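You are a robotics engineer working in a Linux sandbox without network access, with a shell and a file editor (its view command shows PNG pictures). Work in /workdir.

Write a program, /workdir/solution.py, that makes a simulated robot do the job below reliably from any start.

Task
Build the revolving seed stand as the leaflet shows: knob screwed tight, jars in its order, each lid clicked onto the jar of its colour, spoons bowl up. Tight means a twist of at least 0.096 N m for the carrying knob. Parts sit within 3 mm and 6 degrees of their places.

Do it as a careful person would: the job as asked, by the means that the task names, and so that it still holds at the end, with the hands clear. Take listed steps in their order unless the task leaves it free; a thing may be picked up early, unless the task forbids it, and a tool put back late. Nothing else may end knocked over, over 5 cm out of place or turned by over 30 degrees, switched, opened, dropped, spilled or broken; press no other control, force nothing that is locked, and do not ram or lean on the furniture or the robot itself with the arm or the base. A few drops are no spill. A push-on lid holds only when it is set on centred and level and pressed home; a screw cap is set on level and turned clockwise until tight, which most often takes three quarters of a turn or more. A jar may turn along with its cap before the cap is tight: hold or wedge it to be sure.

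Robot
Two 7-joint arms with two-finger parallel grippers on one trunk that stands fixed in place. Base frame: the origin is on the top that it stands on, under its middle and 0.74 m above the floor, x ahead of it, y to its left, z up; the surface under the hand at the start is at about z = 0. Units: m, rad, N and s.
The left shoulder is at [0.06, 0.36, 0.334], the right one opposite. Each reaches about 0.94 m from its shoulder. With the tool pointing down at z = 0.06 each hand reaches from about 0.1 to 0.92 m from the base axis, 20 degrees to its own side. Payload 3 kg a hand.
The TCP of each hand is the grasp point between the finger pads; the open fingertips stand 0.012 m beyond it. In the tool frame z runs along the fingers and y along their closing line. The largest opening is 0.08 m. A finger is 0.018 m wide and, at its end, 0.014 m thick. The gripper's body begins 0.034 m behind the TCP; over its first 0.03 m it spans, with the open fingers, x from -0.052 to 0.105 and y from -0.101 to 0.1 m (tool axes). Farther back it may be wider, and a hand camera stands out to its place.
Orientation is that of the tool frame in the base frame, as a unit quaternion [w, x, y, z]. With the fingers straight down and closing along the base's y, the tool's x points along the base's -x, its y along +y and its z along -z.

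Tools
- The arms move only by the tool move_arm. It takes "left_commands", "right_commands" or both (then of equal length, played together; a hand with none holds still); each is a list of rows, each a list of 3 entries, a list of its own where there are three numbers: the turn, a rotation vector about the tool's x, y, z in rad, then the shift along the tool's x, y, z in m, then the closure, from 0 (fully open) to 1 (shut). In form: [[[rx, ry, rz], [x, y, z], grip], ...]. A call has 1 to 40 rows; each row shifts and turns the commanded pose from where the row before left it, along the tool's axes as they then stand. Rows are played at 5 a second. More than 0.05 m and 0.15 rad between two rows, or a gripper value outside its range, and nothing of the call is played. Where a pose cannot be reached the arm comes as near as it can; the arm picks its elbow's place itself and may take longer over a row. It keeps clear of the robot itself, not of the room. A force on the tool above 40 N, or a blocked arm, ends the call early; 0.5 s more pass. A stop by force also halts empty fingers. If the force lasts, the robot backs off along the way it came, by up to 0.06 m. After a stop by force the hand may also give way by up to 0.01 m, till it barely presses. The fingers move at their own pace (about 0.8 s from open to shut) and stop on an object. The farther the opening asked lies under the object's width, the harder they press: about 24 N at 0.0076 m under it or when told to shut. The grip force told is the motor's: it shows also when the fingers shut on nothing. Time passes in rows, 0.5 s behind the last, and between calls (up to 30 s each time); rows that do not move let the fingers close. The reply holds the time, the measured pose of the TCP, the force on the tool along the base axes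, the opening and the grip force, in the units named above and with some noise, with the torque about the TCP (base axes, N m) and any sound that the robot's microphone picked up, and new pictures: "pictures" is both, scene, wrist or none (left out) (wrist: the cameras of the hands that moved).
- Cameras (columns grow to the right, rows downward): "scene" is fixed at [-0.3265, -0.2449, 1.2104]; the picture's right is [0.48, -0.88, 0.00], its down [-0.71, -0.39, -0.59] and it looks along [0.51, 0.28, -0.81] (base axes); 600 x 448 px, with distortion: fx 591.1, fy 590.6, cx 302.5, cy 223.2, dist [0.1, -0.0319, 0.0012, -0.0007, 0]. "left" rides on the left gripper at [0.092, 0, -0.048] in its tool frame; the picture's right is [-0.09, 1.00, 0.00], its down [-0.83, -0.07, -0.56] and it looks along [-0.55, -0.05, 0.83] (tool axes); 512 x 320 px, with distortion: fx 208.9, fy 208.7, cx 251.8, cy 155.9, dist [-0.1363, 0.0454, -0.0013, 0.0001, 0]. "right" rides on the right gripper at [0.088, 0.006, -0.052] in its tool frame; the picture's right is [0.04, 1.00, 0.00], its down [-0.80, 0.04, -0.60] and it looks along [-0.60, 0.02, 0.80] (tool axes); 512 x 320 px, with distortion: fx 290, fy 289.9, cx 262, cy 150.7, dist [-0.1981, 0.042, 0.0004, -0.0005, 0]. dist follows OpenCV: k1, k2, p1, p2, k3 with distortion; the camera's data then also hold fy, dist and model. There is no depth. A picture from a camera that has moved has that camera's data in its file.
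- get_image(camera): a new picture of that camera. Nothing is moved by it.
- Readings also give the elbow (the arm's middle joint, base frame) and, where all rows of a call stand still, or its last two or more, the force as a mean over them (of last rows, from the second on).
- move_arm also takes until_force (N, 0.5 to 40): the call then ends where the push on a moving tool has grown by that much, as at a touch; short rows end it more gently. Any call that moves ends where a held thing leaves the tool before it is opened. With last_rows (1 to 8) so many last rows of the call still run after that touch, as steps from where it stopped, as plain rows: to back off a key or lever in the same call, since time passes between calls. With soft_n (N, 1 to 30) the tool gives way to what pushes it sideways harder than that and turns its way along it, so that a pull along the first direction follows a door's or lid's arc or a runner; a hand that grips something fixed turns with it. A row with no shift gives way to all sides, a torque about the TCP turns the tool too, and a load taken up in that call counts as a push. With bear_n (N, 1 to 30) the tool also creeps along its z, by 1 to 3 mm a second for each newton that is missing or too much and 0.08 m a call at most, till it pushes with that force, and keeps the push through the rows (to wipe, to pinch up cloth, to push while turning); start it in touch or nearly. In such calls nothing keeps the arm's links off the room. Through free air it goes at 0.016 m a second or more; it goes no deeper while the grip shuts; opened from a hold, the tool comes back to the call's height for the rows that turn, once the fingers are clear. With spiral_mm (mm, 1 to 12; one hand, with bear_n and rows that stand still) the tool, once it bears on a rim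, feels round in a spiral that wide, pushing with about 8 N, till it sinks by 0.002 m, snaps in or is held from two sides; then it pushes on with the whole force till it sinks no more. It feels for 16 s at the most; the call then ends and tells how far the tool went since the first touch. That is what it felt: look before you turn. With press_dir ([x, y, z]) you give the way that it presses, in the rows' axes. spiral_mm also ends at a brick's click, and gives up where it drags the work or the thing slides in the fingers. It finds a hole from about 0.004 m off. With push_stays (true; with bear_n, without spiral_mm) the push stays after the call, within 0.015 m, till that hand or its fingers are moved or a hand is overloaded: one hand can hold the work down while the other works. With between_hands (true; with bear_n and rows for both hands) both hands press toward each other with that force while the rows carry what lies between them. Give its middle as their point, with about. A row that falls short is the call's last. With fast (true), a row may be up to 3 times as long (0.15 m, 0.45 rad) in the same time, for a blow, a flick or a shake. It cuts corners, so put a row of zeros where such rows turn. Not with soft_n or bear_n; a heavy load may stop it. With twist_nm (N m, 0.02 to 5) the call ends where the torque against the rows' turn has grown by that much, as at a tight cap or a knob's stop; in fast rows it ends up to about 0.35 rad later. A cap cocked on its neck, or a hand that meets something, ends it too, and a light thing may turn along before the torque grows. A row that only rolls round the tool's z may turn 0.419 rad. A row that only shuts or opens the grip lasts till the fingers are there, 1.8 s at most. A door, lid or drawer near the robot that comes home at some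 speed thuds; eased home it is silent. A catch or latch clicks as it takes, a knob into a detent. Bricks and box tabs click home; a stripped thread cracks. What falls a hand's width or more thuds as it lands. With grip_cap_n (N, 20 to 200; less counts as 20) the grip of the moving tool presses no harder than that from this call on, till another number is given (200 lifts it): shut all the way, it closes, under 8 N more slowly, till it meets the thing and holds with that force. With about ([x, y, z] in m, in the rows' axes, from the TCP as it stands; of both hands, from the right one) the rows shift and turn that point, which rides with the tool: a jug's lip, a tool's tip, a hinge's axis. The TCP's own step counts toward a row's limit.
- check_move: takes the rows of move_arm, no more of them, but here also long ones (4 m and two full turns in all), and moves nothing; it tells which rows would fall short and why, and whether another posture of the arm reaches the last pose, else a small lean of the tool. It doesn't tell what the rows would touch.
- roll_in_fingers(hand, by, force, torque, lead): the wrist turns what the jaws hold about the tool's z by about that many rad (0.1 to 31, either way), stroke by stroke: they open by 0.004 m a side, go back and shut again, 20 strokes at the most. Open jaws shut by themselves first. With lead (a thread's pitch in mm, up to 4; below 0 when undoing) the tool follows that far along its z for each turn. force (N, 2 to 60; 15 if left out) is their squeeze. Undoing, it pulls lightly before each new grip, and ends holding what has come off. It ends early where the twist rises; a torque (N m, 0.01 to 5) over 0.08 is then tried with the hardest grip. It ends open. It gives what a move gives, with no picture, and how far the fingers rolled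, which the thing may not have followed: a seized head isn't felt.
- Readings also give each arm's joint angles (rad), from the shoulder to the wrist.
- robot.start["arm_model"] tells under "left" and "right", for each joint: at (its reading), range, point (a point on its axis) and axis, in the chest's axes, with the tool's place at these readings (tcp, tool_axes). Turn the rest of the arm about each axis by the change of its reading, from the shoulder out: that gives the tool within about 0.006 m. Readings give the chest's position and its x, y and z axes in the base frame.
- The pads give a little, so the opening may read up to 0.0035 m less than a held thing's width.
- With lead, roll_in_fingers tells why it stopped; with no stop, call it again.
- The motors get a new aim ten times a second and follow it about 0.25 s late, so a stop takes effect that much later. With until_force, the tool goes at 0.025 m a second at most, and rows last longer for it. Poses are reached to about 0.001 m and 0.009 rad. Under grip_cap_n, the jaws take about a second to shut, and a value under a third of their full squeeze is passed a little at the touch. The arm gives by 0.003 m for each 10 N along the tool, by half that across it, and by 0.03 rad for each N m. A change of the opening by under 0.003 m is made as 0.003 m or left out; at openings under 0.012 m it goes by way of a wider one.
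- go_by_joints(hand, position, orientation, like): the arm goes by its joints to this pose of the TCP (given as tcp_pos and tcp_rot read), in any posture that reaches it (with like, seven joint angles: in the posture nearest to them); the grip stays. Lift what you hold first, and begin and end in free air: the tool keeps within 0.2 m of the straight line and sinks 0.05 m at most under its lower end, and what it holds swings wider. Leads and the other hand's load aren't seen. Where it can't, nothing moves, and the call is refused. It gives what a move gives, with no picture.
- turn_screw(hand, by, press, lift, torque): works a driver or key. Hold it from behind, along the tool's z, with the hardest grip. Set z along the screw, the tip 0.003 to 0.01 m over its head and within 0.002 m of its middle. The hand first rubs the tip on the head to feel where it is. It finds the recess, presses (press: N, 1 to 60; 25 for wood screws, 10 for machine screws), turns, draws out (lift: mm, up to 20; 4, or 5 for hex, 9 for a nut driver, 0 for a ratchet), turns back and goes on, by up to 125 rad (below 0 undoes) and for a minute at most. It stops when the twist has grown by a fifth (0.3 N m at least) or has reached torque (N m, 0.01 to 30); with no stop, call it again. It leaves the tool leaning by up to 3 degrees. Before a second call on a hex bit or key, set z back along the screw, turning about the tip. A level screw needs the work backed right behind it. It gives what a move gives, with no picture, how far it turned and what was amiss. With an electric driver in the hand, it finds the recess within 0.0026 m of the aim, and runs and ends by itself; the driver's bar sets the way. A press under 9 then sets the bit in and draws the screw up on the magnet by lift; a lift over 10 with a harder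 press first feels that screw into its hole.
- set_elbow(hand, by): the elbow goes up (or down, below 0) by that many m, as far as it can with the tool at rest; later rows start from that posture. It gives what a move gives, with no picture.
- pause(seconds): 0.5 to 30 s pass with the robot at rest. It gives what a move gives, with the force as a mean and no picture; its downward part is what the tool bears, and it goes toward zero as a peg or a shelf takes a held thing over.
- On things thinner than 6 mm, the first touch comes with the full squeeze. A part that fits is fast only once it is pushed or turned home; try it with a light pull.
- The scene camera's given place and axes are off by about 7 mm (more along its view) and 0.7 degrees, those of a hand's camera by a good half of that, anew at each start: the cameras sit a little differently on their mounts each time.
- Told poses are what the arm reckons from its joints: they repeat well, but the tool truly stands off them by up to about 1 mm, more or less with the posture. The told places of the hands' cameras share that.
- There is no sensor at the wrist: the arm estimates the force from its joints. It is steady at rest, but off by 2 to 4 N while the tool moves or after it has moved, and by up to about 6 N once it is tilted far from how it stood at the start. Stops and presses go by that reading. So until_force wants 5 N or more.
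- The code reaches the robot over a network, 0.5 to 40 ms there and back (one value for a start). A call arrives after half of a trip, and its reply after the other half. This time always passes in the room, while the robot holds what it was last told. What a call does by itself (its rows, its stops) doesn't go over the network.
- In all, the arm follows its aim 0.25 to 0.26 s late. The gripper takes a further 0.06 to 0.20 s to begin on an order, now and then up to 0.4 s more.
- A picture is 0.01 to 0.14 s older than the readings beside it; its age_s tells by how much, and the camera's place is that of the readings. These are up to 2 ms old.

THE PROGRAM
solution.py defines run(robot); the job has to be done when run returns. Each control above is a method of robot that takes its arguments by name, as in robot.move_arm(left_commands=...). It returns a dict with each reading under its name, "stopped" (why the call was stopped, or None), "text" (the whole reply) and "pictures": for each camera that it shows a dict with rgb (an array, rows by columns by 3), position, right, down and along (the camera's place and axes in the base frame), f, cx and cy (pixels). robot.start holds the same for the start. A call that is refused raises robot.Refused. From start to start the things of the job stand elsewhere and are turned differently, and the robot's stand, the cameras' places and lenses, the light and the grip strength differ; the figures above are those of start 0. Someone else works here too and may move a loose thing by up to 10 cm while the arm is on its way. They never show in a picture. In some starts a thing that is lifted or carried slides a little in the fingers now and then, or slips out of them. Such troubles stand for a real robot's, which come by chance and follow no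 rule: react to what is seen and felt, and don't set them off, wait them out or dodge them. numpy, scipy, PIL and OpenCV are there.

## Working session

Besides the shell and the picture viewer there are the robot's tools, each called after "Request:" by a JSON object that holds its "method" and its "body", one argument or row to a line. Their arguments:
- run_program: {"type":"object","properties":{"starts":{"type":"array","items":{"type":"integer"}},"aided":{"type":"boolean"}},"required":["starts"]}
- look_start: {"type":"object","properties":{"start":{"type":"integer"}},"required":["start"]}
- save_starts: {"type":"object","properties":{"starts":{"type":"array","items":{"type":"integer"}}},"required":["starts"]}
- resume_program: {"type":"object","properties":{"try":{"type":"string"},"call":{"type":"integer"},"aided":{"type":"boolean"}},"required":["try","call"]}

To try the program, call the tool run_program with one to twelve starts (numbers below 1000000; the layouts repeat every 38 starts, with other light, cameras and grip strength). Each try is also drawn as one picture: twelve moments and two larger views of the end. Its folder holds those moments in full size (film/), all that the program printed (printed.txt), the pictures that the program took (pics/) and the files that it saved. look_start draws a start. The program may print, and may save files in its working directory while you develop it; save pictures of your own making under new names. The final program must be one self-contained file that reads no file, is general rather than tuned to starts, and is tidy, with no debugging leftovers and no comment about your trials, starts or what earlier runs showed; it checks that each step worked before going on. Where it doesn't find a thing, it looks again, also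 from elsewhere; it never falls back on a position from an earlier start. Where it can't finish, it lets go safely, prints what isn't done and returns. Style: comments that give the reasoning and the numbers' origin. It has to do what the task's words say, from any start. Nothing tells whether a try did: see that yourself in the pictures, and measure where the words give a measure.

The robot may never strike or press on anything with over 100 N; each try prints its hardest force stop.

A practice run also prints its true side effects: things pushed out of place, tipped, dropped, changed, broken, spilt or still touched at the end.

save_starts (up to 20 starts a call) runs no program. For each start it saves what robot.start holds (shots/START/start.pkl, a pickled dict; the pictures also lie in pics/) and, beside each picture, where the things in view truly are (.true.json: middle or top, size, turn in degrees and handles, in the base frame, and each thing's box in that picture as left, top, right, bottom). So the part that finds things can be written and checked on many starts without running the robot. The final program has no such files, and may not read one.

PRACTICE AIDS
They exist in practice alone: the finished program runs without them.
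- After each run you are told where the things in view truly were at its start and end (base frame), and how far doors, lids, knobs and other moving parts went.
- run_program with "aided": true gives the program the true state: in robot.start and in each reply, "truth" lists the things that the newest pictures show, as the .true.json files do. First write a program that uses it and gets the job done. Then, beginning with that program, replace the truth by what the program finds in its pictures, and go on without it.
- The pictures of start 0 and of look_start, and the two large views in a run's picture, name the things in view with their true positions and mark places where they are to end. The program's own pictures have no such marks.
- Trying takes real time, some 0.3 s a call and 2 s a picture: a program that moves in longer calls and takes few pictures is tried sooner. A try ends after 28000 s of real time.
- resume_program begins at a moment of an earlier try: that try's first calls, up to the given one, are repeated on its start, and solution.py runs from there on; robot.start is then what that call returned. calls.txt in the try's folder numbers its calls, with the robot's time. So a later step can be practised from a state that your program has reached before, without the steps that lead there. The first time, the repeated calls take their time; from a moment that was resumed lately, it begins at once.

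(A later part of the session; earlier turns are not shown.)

```bash
cd /workdir && cat dev/mk.sh && wc -l dev/*.py && cat dev/p1_base.py dev/p2_things.py
```

```text
cd /workdir; cat dev/p1_base.py dev/p2_things.py dev/p2_vision.py dev/p2_room.py dev/p3_arm.py dev/p4_plan.py dev/p5_job.py > final.py
if [ "$1" = final ]; then cp final.py solution.py; else cat final.py dev/hooks.py > solution.py; echo "$1" >> solution.py; fi
python3 -c "import solution"; wc -l final.py
   79 dev/hooks.py
   65 dev/p1_base.py
  166 dev/p2_room.py
  175 dev/p2_things.py
  228 dev/p2_vision.py
  267 dev/p3_arm.py
  164 dev/p4_plan.py
  338 dev/p5_job.py
   19 dev/t_survey.py
   38 dev/x0.py
  126 dev/x1.py
 1665 total
"""Build the revolving seed stand with two arms and their hand cameras.

Lengths are in mm and angles in rad; they are converted to metres only where the robot is
called. A hand pose is (x, y, z, yaw, lean): with yaw and lean 0 the fingers point down and the
camera is on the robot's side, and a positive lean swings the camera up, about the closing line.
"""
import itertools
from contextlib import contextmanager, suppress
from dataclasses import dataclass, field, replace
from functools import cached_property

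import cv2
import numpy as np
from scipy.ndimage import gaussian_filter1d
from scipy.spatial.transform import Rotation

UP = np.array([0.0, 0.0, 1.0])


class Setback(Exception):
    """A step did not work out; the caller looks again and retries."""


class NoWay(Setback):
    """A pose can't be reached; nothing has moved."""


def heading(angle):
    """Level unit vector(s) at these angles from the base's x."""
    return np.stack([np.cos(angle), np.sin(angle), np.zeros_like(angle, float)], -1)


def wrap(angle, period=2 * np.pi):
    return (angle + period / 2) % period - period / 2


def unit(vectors):
    return vectors / (np.linalg.norm(vectors, axis=-1, keepdims=True) + 1e-12)


def apart(a, b):
    """Distance between two places, seen from above."""
    return float(np.hypot(a[0] - b[0], a[1] - b[1]))


def turn(rotation_vector):
    return Rotation.from_rotvec(rotation_vector).as_matrix()


def turn_between(axes_from, axes_to):
    """Rotation vector, in the first axes, that leads to the second."""
    return Rotation.from_matrix(axes_from.T @ axes_to).as_rotvec()


def tool_axes(poses):
    return Rotation.from_euler("ZY", np.asarray(poses)[..., 3:] + [0, np.pi]).as_matrix()


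def at_height(pose, z):
    return np.r_[pose[:2], z, pose[3:]]


def raised(pose, by):
    return at_height(pose, pose[2] + by)



# ---------------------------------------------------------------------------------------------
# The things
# ---------------------------------------------------------------------------------------------

AROUND = heading(np.arange(48) * np.pi / 24)
ONWARD = np.cross(UP, AROUND)
THIRDS = np.arange(3) * 2 * np.pi / 3
COLOURS = ("green", "pink", "yellow")


def circle(z, radius, offset=0.0, angle=0.0):
    """An edge as rows of (point, tangent)."""
    return np.stack([radius * AROUND + offset * heading(angle) + z * UP, ONWARD], 1)


def straight(a, b):
    points = np.linspace(a, b, 30)
    return np.stack([points, unit(np.gradient(points, axis=0))], 1)


class Shape:
    """A kind of part, with its z along its axis and its origin in the middle of its underside.

    profile: (z, radius[, radius along y]) from the bottom up, the solid whose outline is sought.
    marks: other edges that show. colour: log ratios red/green, green/blue and log brightness, each
    less the table's, so that light and colour cast drop out. patch: (z, radius) of the disc that
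    shows this colour. leeway: how far the brightness may stray. period: the turn after which it
    looks the same, if it isn't round. bulk: the cylinders (radius, top) that the hand keeps off.
    """

    def __init__(self, profile=(), marks=(), colour=None, patch=None, leeway=0.35, period=0, bulk=()):
        self.colour, self.patch, self.leeway, self.period = colour, patch, leeway, period
        self.marks = np.concatenate([np.zeros((0, 2, 3)), *marks])
        self.profile = np.array([(row[0], row[1], row[-1]) for row in profile], float)
        if not profile:
            return
        self.bulk = bulk or [(self.profile[:, 1].max(), self.profile[-1, 0])]
        self.radius, self.height = np.max(self.bulk, axis=0)
        levels = [self.profile[0] * [1, 0, 0], self.profile[0]]
        for a, b in zip(self.profile, self.profile[1:]):
            levels += list(np.linspace(a, b, int((b[0] - a[0]) / 2.5) + 2)[1:])
        z, wide, deep = np.array(levels + [self.profile[-1] * [1, 0, 0]]).T
        self.mesh = mesh = np.c_[wide, deep, z][:, None] * (AROUND + UP)
        onward = np.roll(mesh, -1, 1)
        self.face_centres = (mesh[1:] + mesh[:-1] + onward[1:] + onward[:-1]) / 4
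        self.face_normals = np.cross(onward[1:] - mesh[:-1], mesh[1:] - onward[:-1])

    def edges(self, eye):
        """The marks, and the outline: where faces toward the eye meet faces turned from it."""
        if not len(self.profile):
            return self.marks
        mesh, shown = self.mesh, ((eye - self.face_centres) * self.face_normals).sum(-1) > 0
        level = np.stack([mesh, unit(np.roll(mesh, -1, 1) - np.roll(mesh, 1, 1))], 2)[1:-1]
        rising = np.stack([(mesh[1:] + mesh[:-1]) / 2, unit(mesh[1:] - mesh[:-1])], 2)
        return np.concatenate([self.marks, level[shown[1:] != shown[:-1]],
                               rising[shown != np.roll(shown, 1, 1)]])

    def holds(self, points):
        """Which points lie over 0.4 mm deep in the solid; less would let an outline hide itself."""
        z, wide, deep = self.profile.T
        radii = [np.interp(points[..., 2], z, radius) - 0.4 for radius in (wide, deep)]
        return ((np.hypot(points[..., 0] / radii[0], points[..., 1] / radii[1]) < 1)
                & (points[..., 2] > z[0] + 0.4) & (points[..., 2] < z[-1] - 0.4))


# The sizes of the parts, measured in close pictures.
HOLE_RING, SOCKET_RING = 43.0, 56.0  # the plate's jar holes, and the spoon sockets opposite them
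STEEL = (-0.04, -0.12, 0.15)
FOOT = Shape([(3.2, 61.7), (10.5, 61.9), (14, 45), (16, 4), (90, 4), (91, 3.2)],
             colour=(-0.21, 0, -0.65), patch=(12, 62), bulk=[(62, 17), (5, 91)])
BEARING = Shape([(0.3, 18.3), (10, 18.8)], [circle(10, 18.8), circle(9.5, 4.4)],
                STEEL, (8, 19), leeway=0.7)
DISH = Shape([(3, 11.8), (17.8, 11.8)], [circle(17.8, 11.8), circle(17.8, 4.2), circle(9.7, 72.8)],
             STEEL, (6, 73), leeway=0.7, bulk=[(73, 10), (12, 18)])
SLEEVE = Shape([(0.9, 9.9), (15, 9.9)], colour=(-0.03, -0.09, -1.0), patch=(8, 11))
PLATE = Shape([(0.3, 72), (3.4, 72), (3.5, 11.7), (19.6, 11.7)],
              [circle(19.6, 11.7), circle(19.6, 4.2)]
              + [circle(3.5, 21.9, HOLE_RING, angle) for angle in THIRDS]
              + [circle(16.5, 6, -SOCKET_RING, angle)[::2] for angle in THIRDS],
              STEEL, (4, 72), leeway=0.7, period=THIRDS[1], bulk=[(72, 4), (62, 17), (12, 20)])
KNOB = Shape([(0, 11.9), (4, 11.9), (8.5, 8), (30, 7), (36, 8.8), (40, 14), (45, 15.1), (52.5, 15.1),
              (57.7, 11.7)], colour=(0.28, 0.18, -0.54), patch=(15, 22))
SPOON = Shape([(0, 3), (76, 3), (80, 6.3, 2.6), (84, 8.3, 3.2), (88.5, 9, 3.4), (93, 8.4, 3.2),
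               (97, 6.9, 2.6), (100, 4.6, 1.8), (102, 1, 0.6)],
              colour=(0.22, 0.7, -0.3), patch=(88, 9), period=np.pi)
# Clear glass hardly shows, so a jar is told by its coloured band.
JARS = {name: Shape([(44.1, 20.9), (51.6, 21.1)], [circle(51.6, 21.1)], colour, (40, 21), bulk=[(21, 62)])
        for name, colour in zip(COLOURS, [(-0.18, 0.34, -0.3), (0.23, -0.21, 0), (0.14, 0.51, 0)])}
LIDS = {name: Shape([(0.6, 23.1), (11.4, 23.3), (12, 22)], colour=colour, patch=(9, 24))
        for name, colour in zip(COLOURS, [(-0.5, 0.33, -0.36), (0.63, -0.47, 0), (0.16, 0.8, 0.26)])}
BLOCK = Shape([(0, 80, 14), (32, 80, 14)])  # as far as it hides the spoons
FINISHED = Shape([(0, 76), (140, 76)], bulk=[(76, 97), (16, 140)])  # the room that the stand will take
CANISTER = Shape([(88, 52), (110, 52)], [circle(110, 52)], (-0.04, -0.06, 0.1), (108, 52), leeway=0.7, bulk=[(58, 114)])

# How a loose part can rest: (tilt of its axis, height of its origin, where along it the colour shows).
# The knob lies on the rims of its base and head; the spoons stand in holes of their block.
RESTS = {KNOB: [(np.radians(86), 11.9, 32), (0, 0, 48)], SPOON: [(0, 8, 88)]}

# The leaflet is an A3 sheet that leans back by 30 degrees. Its origin is on the table, under the
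# middle of its view "from above"; x points away from the reader and y to the reader's left.
SHEET = np.array([[0, -1, 0], [0.5, 0, 0.866]])
SHEET_CORNERS = np.array([(-335, 253), (-335, -44), (85, -44), (85, 253)]) @ SHEET + 44 * UP
LEAFLET = Shape(marks=[straight(a, b) for a, b in zip(SHEET_CORNERS, SHEET_CORNERS[1:])]
                + [np.stack([36 * AROUND[:, :2] @ SHEET + 44 * UP, ONWARD[:, :2] @ SHEET], 1)])
PRINTED = [(-0.45, 0.2, -0.55), (0.5, -0.4, -0.2), (0.16, 0.7, 0.05)]  # the three lids in that view
# The wall rises behind the table's far edge, which shows on both sides of the leaflet.
WALL = Shape(marks=[straight((0, side * 260, 0), (0, side * 580, 0)) for side in (-1, 1)])


@dataclass
class Handling:
    width: float  # between the pads
    grip: float  # the TCP's height over the part's origin
    entry: float = 0  # the origin's height over the table as it meets its seat's mouth
    home: float = 0  # and when it is all the way on
    floor: float = 0  # the part's own face under the fingertips
    leans: tuple = (0, 0.36, 0.72, -0.45)


SPINDLE_TOP = 91.0
# The palm is 34 mm behind the TCP, so the two lowest parts go down the spindle only in a leaning hand.
HANDLING = {
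    FOOT: Handling(8, 66),
    BEARING: Handling(36.5, 13.5, SPINDLE_TOP, 16.3, leans=(0.72,)),
    DISH: Handling(23.7, 17, SPINDLE_TOP, 26.4, floor=3.5, leans=(0.72,)),
    SLEEVE: Handling(18.5, 15, SPINDLE_TOP, 44.5),
    PLATE: Handling(23.7, 17, SPINDLE_TOP, 59.6, floor=3.5),
    KNOB: Handling(29, 48, SPINDLE_TOP, 79.8, leans=(0,)),
    SPOON: Handling(6, 71.5, 76.2, 29.3),
    **{shape: Handling(41, 57, 63.2, 29.3) for shape in JARS.values()},
    **{shape: Handling(46.2, 13.5, 91.3, 83) for shape in LIDS.values()},
}


@dataclass(eq=False)
class Thing:
    name: str
    shape: Shape
    place: np.ndarray = None  # None while it isn't known
    axes: np.ndarray = field(default_factory=lambda: np.eye(3))

    @property
    def yaw(self):
        return np.arctan2(self.axes[1, 0], self.axes[0, 0])

    @property
    def tilt(self):
        return np.arccos(np.clip(self.axes[2, 2], -1, 1))

    def along(self, z):
        return self.place + z * self.axes[:, 2]

    @property
    def lying(self):
        return self.tilt > 0.5

    @property
    def handling(self):
        return HANDLING[self.shape]

    @property
    def middle(self):
        return self.along(self.shape.height / 2)

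    def local(self, points):
        return (points - self.place) @ self.axes

    def become(self, other):
        self.place, self.axes = other.place, other.axes

    def move(self, shift, rotation, pivot):
        self.place, self.axes = pivot + shift + rotation @ (self.place - pivot), rotation @ self.axes
        return self
```

```bash
cd /workdir && cat dev/p2_vision.py dev/p2_room.py
```

```text
# ---------------------------------------------------------------------------------------------
# Seeing
# ---------------------------------------------------------------------------------------------

# How far a fit may move a thing: standard deviations of x, y, z and of the turns about them.
ON_TABLE = (10, 10, 0.05, 0.001, 0.001, 0.3)
IN_SEAT = (10, 10, 0.3, 0.03, 0.03, 0.3)
ON_STAND = (10, 10, 0.2, 0.001, 0.001, 0.3)
IN_HAND = (2, 0.1, 0.5, 0.005, 0.08, 0.02)  # the pads centre a thing, but it can slide and swing between them
ON_ITS_WAY = (2, 2, 5, 0.05, 0.05, 0.3)
SEEN = 0.3  # the least agreement with the pictures at which an outline counts as found


def sample(image, pixels):
    """The image between its pixels; zero outside."""
    grid = pixels.reshape(-1, pixels.shape[-2], 2).astype(np.float32)
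    return cv2.remap(image, grid, None, cv2.INTER_LINEAR).reshape(*pixels.shape[:-1], -1)


def grain(rgb, clear):
    """Each pixel's edge direction, and whether the pixel is clear.

    The angle is doubled, so that it doesn't matter which side is the darker one. All steps over
    about 4 grey levels a pixel count alike, and clutter averages out to zero.
    """
    smooth = cv2.GaussianBlur(rgb, (0, 0), 0.9)
    x, y = np.gradient(smooth, axis=1), np.gradient(smooth, axis=0)
    xx, xy, yy = (cv2.transform(product, np.ones((1, 3)) / 3) for product in (x * x, x * y, y * y))
    scale = clear / (xx + yy + 4 ** 2)
    return np.dstack([(xx - yy) * scale, 2 * xy * scale, clear])


class View:
    """A new picture from a hand's camera."""

    def __init__(self, arm, picture):
        self.arm, self.picture = arm, picture
        self.told_axes = Rotation.from_matrix(
            np.array([picture[key] for key in ("right", "down", "along")]).T).as_matrix()
        self.rgb = picture["rgb"].astype(np.float32)
        clear = np.zeros(self.rgb.shape[:2], np.float32)
        clear[1:-1, 1:-1] = 1
        for side in (-1, 1):
            finger = np.array([(x, side * (arm.width / 2 + y), z) for x in (-10, 10) for y, z in
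                               ((0, 12), (14, 12), (0, -13), (22, -6), (20, -36), (52, -36))])
            pixels = self.project(arm.tcp + finger @ arm.axes.T).clip(-2000, 2000)
            cv2.fillConvexPoly(clear, cv2.convexHull(pixels.astype(np.int32)), 0)
        self.clear = cv2.erode(clear, np.ones((7, 7)))
        self.grain = grain(self.rgb, self.clear)

    @property
    def eye(self):
        return (np.array(self.picture["position"]) * 1000 - self.arm.table * UP
                + self.told_axes @ self.arm.mount[:3])

    def project(self, points):
        lens = self.picture
        k1, k2, p1, p2, _ = lens["dist"]
        seen = (points - self.eye) @ (self.told_axes @ turn(self.arm.mount[3:]))
        x, y = (seen[..., k] / np.maximum(seen[..., 2], 1) for k in (0, 1))
        # The lens's polynomial holds only as far as the picture's corners.
        reach = 1.6 * (lens["cx"] ** 2 + lens["cy"] ** 2) / lens["f"] ** 2
        square = np.minimum(x * x + y * y, reach)
        scale = 1 + square * (k1 + k2 * square) + 2 * (p1 * y + p2 * x) * (square < reach)
        return np.stack([lens["f"] * (x * scale + p2 * square) + lens["cx"],
                         lens["fy"] * (y * scale + p1 * square) + lens["cy"]], -1)

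    def outline(self, group, others=()):
        """The group's edge points that nothing hides, and their normals in the picture."""
        eye, found = self.eye, []
        for thing in group:
            edges = thing.shape.edges(thing.local(eye)) @ thing.axes.T
            edges[:, 0] += thing.place
            found.append(edges)
        edges = np.concatenate(found)
        cells = (self.project(edges[:, 0]) / 2).round() @ [1, 1000]  # one point in two pixels will do
        edges = edges[np.unique(cells, return_index=True)[1]]
        for thing in [*group, *others]:
            if len(thing.shape.profile) and apart(thing.place, group[0].place) < 170:
                steps = np.arange(1, 2 * thing.shape.height + 60, 2.5)[:, None, None]
                rays = edges[:, 0] + steps * unit(eye - edges[:, 0])
                edges = edges[~thing.shape.holds(thing.local(rays)).any(0)]
        onward = unit(self.project(edges[:, 0] + 0.1 * edges[:, 1]) - self.project(edges[:, 0]))
        return edges[:, 0], onward[:, ::-1] * [1, -1]

    def agreement(self, points, normals):
        """Sums over outline points: how well the picture's edges run along them, and how many show."""
        if not len(normals):
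            return np.zeros((2, *points.shape[:-2]))
        cosine, sine, clear = np.moveaxis(sample(self.grain, self.project(points)), -1, 0)
        x, y = normals.T
        return np.array([cosine @ (x * x - y * y) + sine @ (2 * x * y), clear.sum(-1)])

    def offsets(self, points, normals, reach):
        """For each outline point: the pixels to the strongest edge near it, and whether there is one."""
        steps = np.arange(-reach - 1, reach + 1.1, 0.2)
        pixels = self.project(points)
        colours = sample(self.rgb, pixels[:, None] + steps[:, None] * normals[:, None])
        change = np.linalg.norm(gaussian_filter1d(colours, 3, axis=1, order=1, mode="nearest"), axis=2) * 5
        peaks = change[:, 1:-1] * (change[:, 1:-1] >= np.maximum(change[:, 2:], change[:, :-2]))
        best = np.argmax(peaks * np.exp(-(steps[1:-1] / reach) ** 2), 1)
        return steps[1:-1][best], (peaks.max(1) > 4) & (sample(self.clear, pixels)[:, 0] > 0.99)

    @cached_property
    def tints(self):
        """Every pixel's colour as in Shape.colour. Most of the space between the arms is bare table."""
        red, green, blue = cv2.split(np.log(self.rgb + 10))
        tints = np.dstack([red - green, green - blue, (red + green) / 2])
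        pixels = self.project(level_grid((300, 0), (150, 450), 15))
        seen = sample(self.clear, pixels)[..., 0] > 0.99
        return tints - np.median(sample(tints, pixels)[seen] if seen.sum() > 50 else tints[self.clear > 0], 0)

    def likeness(self, colour, leeway):
        """0 to 1 for each pixel. Cameras differ in saturation, so strong colours get more room."""
        spread = np.r_[np.array([0.05, 0.07]) + 0.25 * np.abs(colour[:2]), leeway]
        return (np.exp(-0.5 * (((self.tints - colour) / spread) ** 2).sum(2)) * self.clear).astype(np.float32)


def either_way(reach, step, direction=UP):
    """Shifts or turns along a direction, from -reach to reach."""
    count = int(reach / step + 0.5)
    return np.outer(step * np.arange(-count, count + 1), direction)


def level_grid(centre, reach, step):
    """Points on the table, as rows by columns by 3."""
    counts = np.broadcast_to(reach, 2) // step
    x, y = np.meshgrid(*[middle + step * np.arange(-n, n + 1) for middle, n in zip(centre, counts)])
    return np.dstack([x, y, 0 * x]).astype(float)


def search(group, views, shifts=0 * UP, turns=(0 * UP,), others=(), pivot=None):
    """Try these shifts and turns on a rigid group; leave it where its outline lies best on edges.

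    Returns the mean agreement there: 0.4 to 0.9 on the thing itself, about 0 on anything else.
    """
    pivot = group[0].place if pivot is None else pivot
    shifts = np.reshape(shifts, (-1, 1, 3))
    scores = []
    for rotation in turns:
        turned = [replace(thing).move(0, turn(rotation), pivot) for thing in group]
        outlines = [view.outline(turned, [thing for thing in others if thing not in group]) for view in views]
        total, count = sum(view.agreement(points + shifts, normals)
                           for view, (points, normals) in zip(views, outlines))
        scores.append(total / (count + 15))  # the 15 keeps a few stray points from scoring high
    row, column = np.unravel_index(np.argmax(scores), np.shape(scores))
    for thing in group:
        thing.move(shifts[column, 0], turn(turns[row]), pivot)
    return scores[row][column]


def leverage(slopes, arms, axes):
    """Pixels across each edge for a shift along these axes and a turn about them."""
    return np.c_[slopes @ axes, np.cross(arms, slopes) @ axes]


def fit(groups, views, freedom, others=(), arms=(), reaches=(5, 3, 2, 1.5, 1.5)):
    """Draw rigid groups onto the nearest edges, to a fraction of a pixel (weighted Gauss-Newton).

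    The freedom counts about a group's first thing, along level axes that are turned with it.
    With arms, their cameras' mounts are fitted too; these are told to about 4 mm and 0.4 degrees.
    """
    spread = np.concatenate([freedom] * len(groups) + [(4, 4, 6, 0.008, 0.008, 0.008)] * len(arms))
    moved = np.concatenate([np.zeros(6)] * len(groups) + [arm.mount for arm in arms])
    frames = [turn(group[0].yaw * UP) for group in groups]
    for reach in reaches:
        normal_matrix, pull = np.diag(spread ** -2), -moved / spread ** 2
        for (index, group), view in itertools.product(enumerate(groups), views):
            points, normals = view.outline(group, [thing for thing in others if thing not in group])
            if not len(points):
                continue
            offsets, found = view.offsets(points, normals, reach)
            slopes = ((view.project(points + 0.01 * np.eye(3)[:, None]) - view.project(points))
                      * normals).sum(2).T / 0.01
            rows = np.zeros((len(points), len(spread) // 6, 6))
            rows[:, index] = leverage(slopes, points - group[0].place, frames[index])
            if view.arm in arms:
                rows[:, len(groups) + arms.index(view.arm)] = -leverage(slopes, points - view.eye, view.told_axes)
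            rows = rows.reshape(len(points), -1)
            weighted = rows.T * found / (1 + (offsets / (reach / 3)) ** 2)
            normal_matrix += weighted @ rows
            pull += weighted @ offsets
        steps = np.linalg.solve(normal_matrix, pull)
        moved += steps
        for group, frame, step in zip(groups, frames, steps.reshape(-1, 6)):
            pivot = group[0].place
            for thing in group:
                thing.move(frame @ step[:3], turn(frame @ step[3:]), pivot)
        for arm, mount in zip(arms, moved.reshape(-1, 6)[len(groups):]):
            arm.mount = mount.copy()


TABLE_STEP = 3
TABLE = level_grid((330, 0), (480, 760), TABLE_STEP)


def colour_map(views, colour, z, leeway=0.35):
    """How much each place at this height over the table has the colour, in all views that show it."""
    total, count = cv2.split(sum(sample(np.dstack([view.likeness(colour, leeway), view.clear]),
                                        view.project(TABLE + z * UP)) for view in views))
    return total / (count + 0.5)


def ring_map(views, z, radius):
    """How well a level circle about each place lies on edges, in all views that show it."""
    total = 0
    for view in views:
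        pixels = view.project(TABLE + z * UP)
        total += grain(sample(view.rgb, pixels), cv2.erode(sample(view.clear, pixels), None))
    x, y, _ = cv2.split(level_grid((0, 0), radius + 6, TABLE_STEP))
    ring, doubled = np.exp(-((np.hypot(x, y) - radius) / 3) ** 2), 2 * np.arctan2(y, x)
    cosine, sine, count = (cv2.filter2D(layer, -1, kernel * ring / ring.sum()) for layer, kernel
                           in zip(cv2.split(total), (np.cos(doubled), np.sin(doubled), 1)))
    return np.maximum(cosine + sine, 0) / (count + 1)


def blurred(chart, radius):
    return cv2.GaussianBlur(chart, (0, 0), radius / TABLE_STEP)


def peaks(chart, count, spacing):
    """The places of a chart's highest peaks."""
    for _ in range(count):
        place = TABLE.reshape(-1, 3)[np.argmax(chart)]
        chart = np.where(np.linalg.norm(TABLE - place, axis=2) < spacing, -1, chart)
        yield place


class Room:
    """What stands where."""

    def __init__(self):
        self.shoulders = []
        self.foot, self.bearing, self.dish, self.sleeve, self.plate, self.knob = self.column = [
            Thing("foot", FOOT), Thing("bearing", BEARING), Thing("dish", DISH),
            Thing("sleeve", SLEEVE), Thing("plate", PLATE), Thing("knob", KNOB)]
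        self.jars = [Thing(name + " jar", JARS[name]) for name in COLOURS]
        self.lids = [Thing(name + " lid", LIDS[name]) for name in COLOURS]
        self.spoons = [Thing(f"spoon {number}", SPOON) for number in (1, 2, 3)]
        self.parts = self.column + self.jars + self.lids + self.spoons  # in the leaflet's order
        self.canister, self.leaflet = Thing("canister", CANISTER), Thing("leaflet", LEAFLET)
        self.wall, self.block = Thing("wall", WALL), Thing("spoon block", BLOCK)
        self.built = []
        self.clockwise = None  # whether green, pink and yellow follow each other so, from above

    def solids(self, skip=()):
        return [thing for thing in self.parts + [self.canister]
                if thing.place is not None and thing not in skip]

    @property
    def screens(self):
        """All that may hide an outline."""
        return self.solids() + [self.block] * (self.block.place is not None)

    def gap(self, points, skip=()):
        """The distance from each point to the nearest thing, the table apart."""
        x, y, z = np.moveaxis(points, -1, 0)

        def outside(*excesses):
            return np.sqrt(sum(np.maximum(excess, 0) ** 2 for excess in excesses))

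        # The camera mast's foot and bracket, and the arms' bases.
        gaps = [outside(np.hypot(x, y) - 60, z - 80), outside(x - 72, abs(y) - 32, z - 145)]
        gaps += [outside(np.hypot(np.maximum(x - shoulder[0], 0), y - shoulder[1]) - radius, z - top)
                 for shoulder in self.shoulders for radius, top in ((84, 60), (66, 400))]
        if self.wall.place is not None:
            gaps.append(outside(-self.wall.local(points)[..., 0]))
        if self.leaflet.place is not None:
            ahead, left, _ = np.moveaxis(self.leaflet.local(points), -1, 0)
            gaps.append(outside(0.5 * (z - 44) - 0.866 * ahead - 5, abs(left - 125) - 218, z - 270))
        if self.block.place is not None:
            along, across, _ = np.moveaxis(abs(self.block.local(points)), -1, 0)
            gaps += [outside(along - 77, across - 27, z - 7), outside(along - 72, across - 15, z - 32)]
        for thing in self.solids(skip):
            ahead, left, up = np.moveaxis(thing.local(points), -1, 0)
            under = -up if thing.lying else 0  # the hand comes from above, so never under a thing
            gaps += [outside(np.hypot(ahead, left) - radius, up - top, under) for radius, top in thing.shape.bulk]
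        return np.min(gaps, axis=0)

    # -- the stand ----------------------------------------------------------------------------

    def spoke(self, part):
        """The direction from the spindle to the place of a jar, lid or spoon."""
        slot = (self.parts.index(part) - len(self.column)) % 3
        return self.plate.yaw + (-1 if self.clockwise else 1) * THIRDS[slot] + np.pi * (part in self.spoons)

    def seat(self, part):
        """Where a part's origin is to end."""
        if part in self.column:
            place = self.foot.along(SPINDLE_TOP)
        elif part in self.lids:
            place = self.jars[self.lids.index(part)].along(58)
        else:
            ring = HOLE_RING if part in self.jars else SOCKET_RING
            place = self.plate.place + ring * heading(self.spoke(part))
        return at_height(place, part.handling.home)

    def is_started(self, part):
        """Whether it is on the spindle, in its hole or on its jar, if perhaps not all the way."""
        return apart(part.place, self.seat(part)) < 6 and 10 < part.place[2] < part.handling.entry - 1.5

    def see_stand(self, views, reach=12):
        """Bring the stand up to date as a whole, then its jars and spoons, which have play."""
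        column = [thing for thing in self.built if thing in self.column]
        before = replace(self.foot)
        search(column, views, level_grid((0, 0), reach, 2))
        if self.plate in column:
            search(column, views, turns=either_way(THIRDS[1] / 2, 0.035))
        for thing in self.built[len(column):]:
            thing.move(self.foot.place - before.place, self.foot.axes @ before.axes.T, before.place)
        fit([column], views, ON_STAND, self.screens)
        if self.plate in column:
            fit([[self.plate]], views, IN_SEAT, self.screens, reaches=(3, 2, 1.5))
        jars = [[jar] + [lid] * (lid in self.built) for jar, lid in zip(self.jars, self.lids) if jar in self.built]
        if jars:
            fit(jars, views, IN_SEAT, self.screens)
        return search(column, views, others=self.screens)

    # -- finding ------------------------------------------------------------------------------

    def find_leaflet(self, views):
        """The leaflet, by its three lids side by side; their order; and the wall behind it."""
        chart = np.prod([blurred(colour_map(views, colour, 44), 16) for colour in PRINTED], axis=0)
        tries = [replace(self.leaflet, place=place) for place in peaks(chart, 3, 50)]
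        scores = [search([leaflet], views, level_grid((0, 0), 24, 4), either_way(0.9, 0.02)) for leaflet in tries]
        if max(scores) < SEEN:
            raise Setback("the leaflet wasn't found")
        self.leaflet = leaflet = tries[np.argmax(scores)]
        fit([[leaflet]], views, ON_TABLE)
        # The lids are drawn 21.5 mm from the middle; each colour's direction is its weighted mean.
        ring = leaflet.place + (21.5 * AROUND[:, :2] @ SHEET + 44 * UP) @ leaflet.axes.T
        green, pink, yellow = (
            unit(sum(sample(view.likeness(colour, 0.5), view.project(ring))[:, 0] for view in views) @ AROUND)
            for colour in PRINTED)
        self.clockwise = np.cross(pink - green, yellow - green)[2] < 0
        # The leaflet's prop ends 170 mm behind it. Without a clear edge, the wall is taken to be there.
        self.wall.become(replace(leaflet, place=leaflet.place + leaflet.axes @ [170, 125, 0]))
        wall, away = replace(self.wall), leaflet.axes[:, 0]
        if search([wall], views, np.outer(np.arange(-20, 200, 3), away), either_way(0.35, 0.007)) > 0.2:
            self.wall = wall

    def find(self, thing, views):
        """Seek a loose thing all over the table: by colour, then by outline at the likeliest places."""
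        shape, thing.place, best = thing.shape, None, 0
        radius = shape.patch[1]
        for tilt, lift, along in RESTS.get(shape, [(0, 0, shape.patch[0])]):
            axes = turn([0, tilt, 0])
            z = lift + along * axes[2, 2]
            chart = colour_map(views, shape.colour, z, shape.leeway)
            if shape in RESTS:
                chart = blurred(chart, radius / 2) - blurred(chart, 1.2 * radius)
            else:
                chart = blurred(chart, radius / 2) * ring_map(views, z, radius)
            chart *= self.gap(TABLE + z * UP) > 0.6 * radius
            turns = either_way(np.pi if tilt else shape.period / 2, 0.13 if shape is PLATE else 0.3)
            for place in peaks(chart, 4, radius + 10):
                likely = chart[(TABLE == place).all(2)][0]
                near = [view for view in views if sample(view.clear, view.project(place[None] + z * UP)) > 0]
                if likely < 0.02 or not near:
                    continue
                trial = replace(thing, place=at_height(place - along * axes[:, 2], lift), axes=axes)
                search([trial], near, level_grid((0, 0), 12, 2), turns, pivot=place)
                fit([[trial]], near, IN_SEAT if shape is SPOON else ON_TABLE, reaches=(3, 2))
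                agreement = search([trial], near, others=self.screens)
                if agreement > SEEN and agreement * np.sqrt(likely) > best:
                    found, best = trial, agreement * np.sqrt(likely)
        if best:
            thing.become(found)

    def find_all(self, views, arms=()):
        """Find every loose part. The plain ones come first: they rule out places for the others,
        and with arms they serve to set those arms' cameras right for the fine ones."""
        def find_each(things):
            for thing in things:
                if thing not in self.built:
                    self.find(thing, views)

        for part in self.parts:
            if part not in self.built:
                part.place = None
        find_each([*self.lids, *self.jars, self.foot])
        if arms:
            fit([[thing] for thing in self.solids() + [self.leaflet]], views, ON_TABLE, self.screens,
                arms, reaches=(8, 6, 4, 3, 2))
            find_each([self.canister])
        find_each([self.plate, self.dish, *self.spoons])
        standing = [spoon.place for spoon in self.solids(self.built) if spoon in self.spoons and not spoon.lying]
        if len(standing) == 3:
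            a, b = max(itertools.combinations(standing, 2), key=lambda pair: apart(*pair))
            self.block.place = at_height((a + b) / 2, 0)
            self.block.axes = turn(np.arctan2(*(b - a)[1::-1]) * UP)
        find_each([self.knob, self.sleeve, self.bearing])
```

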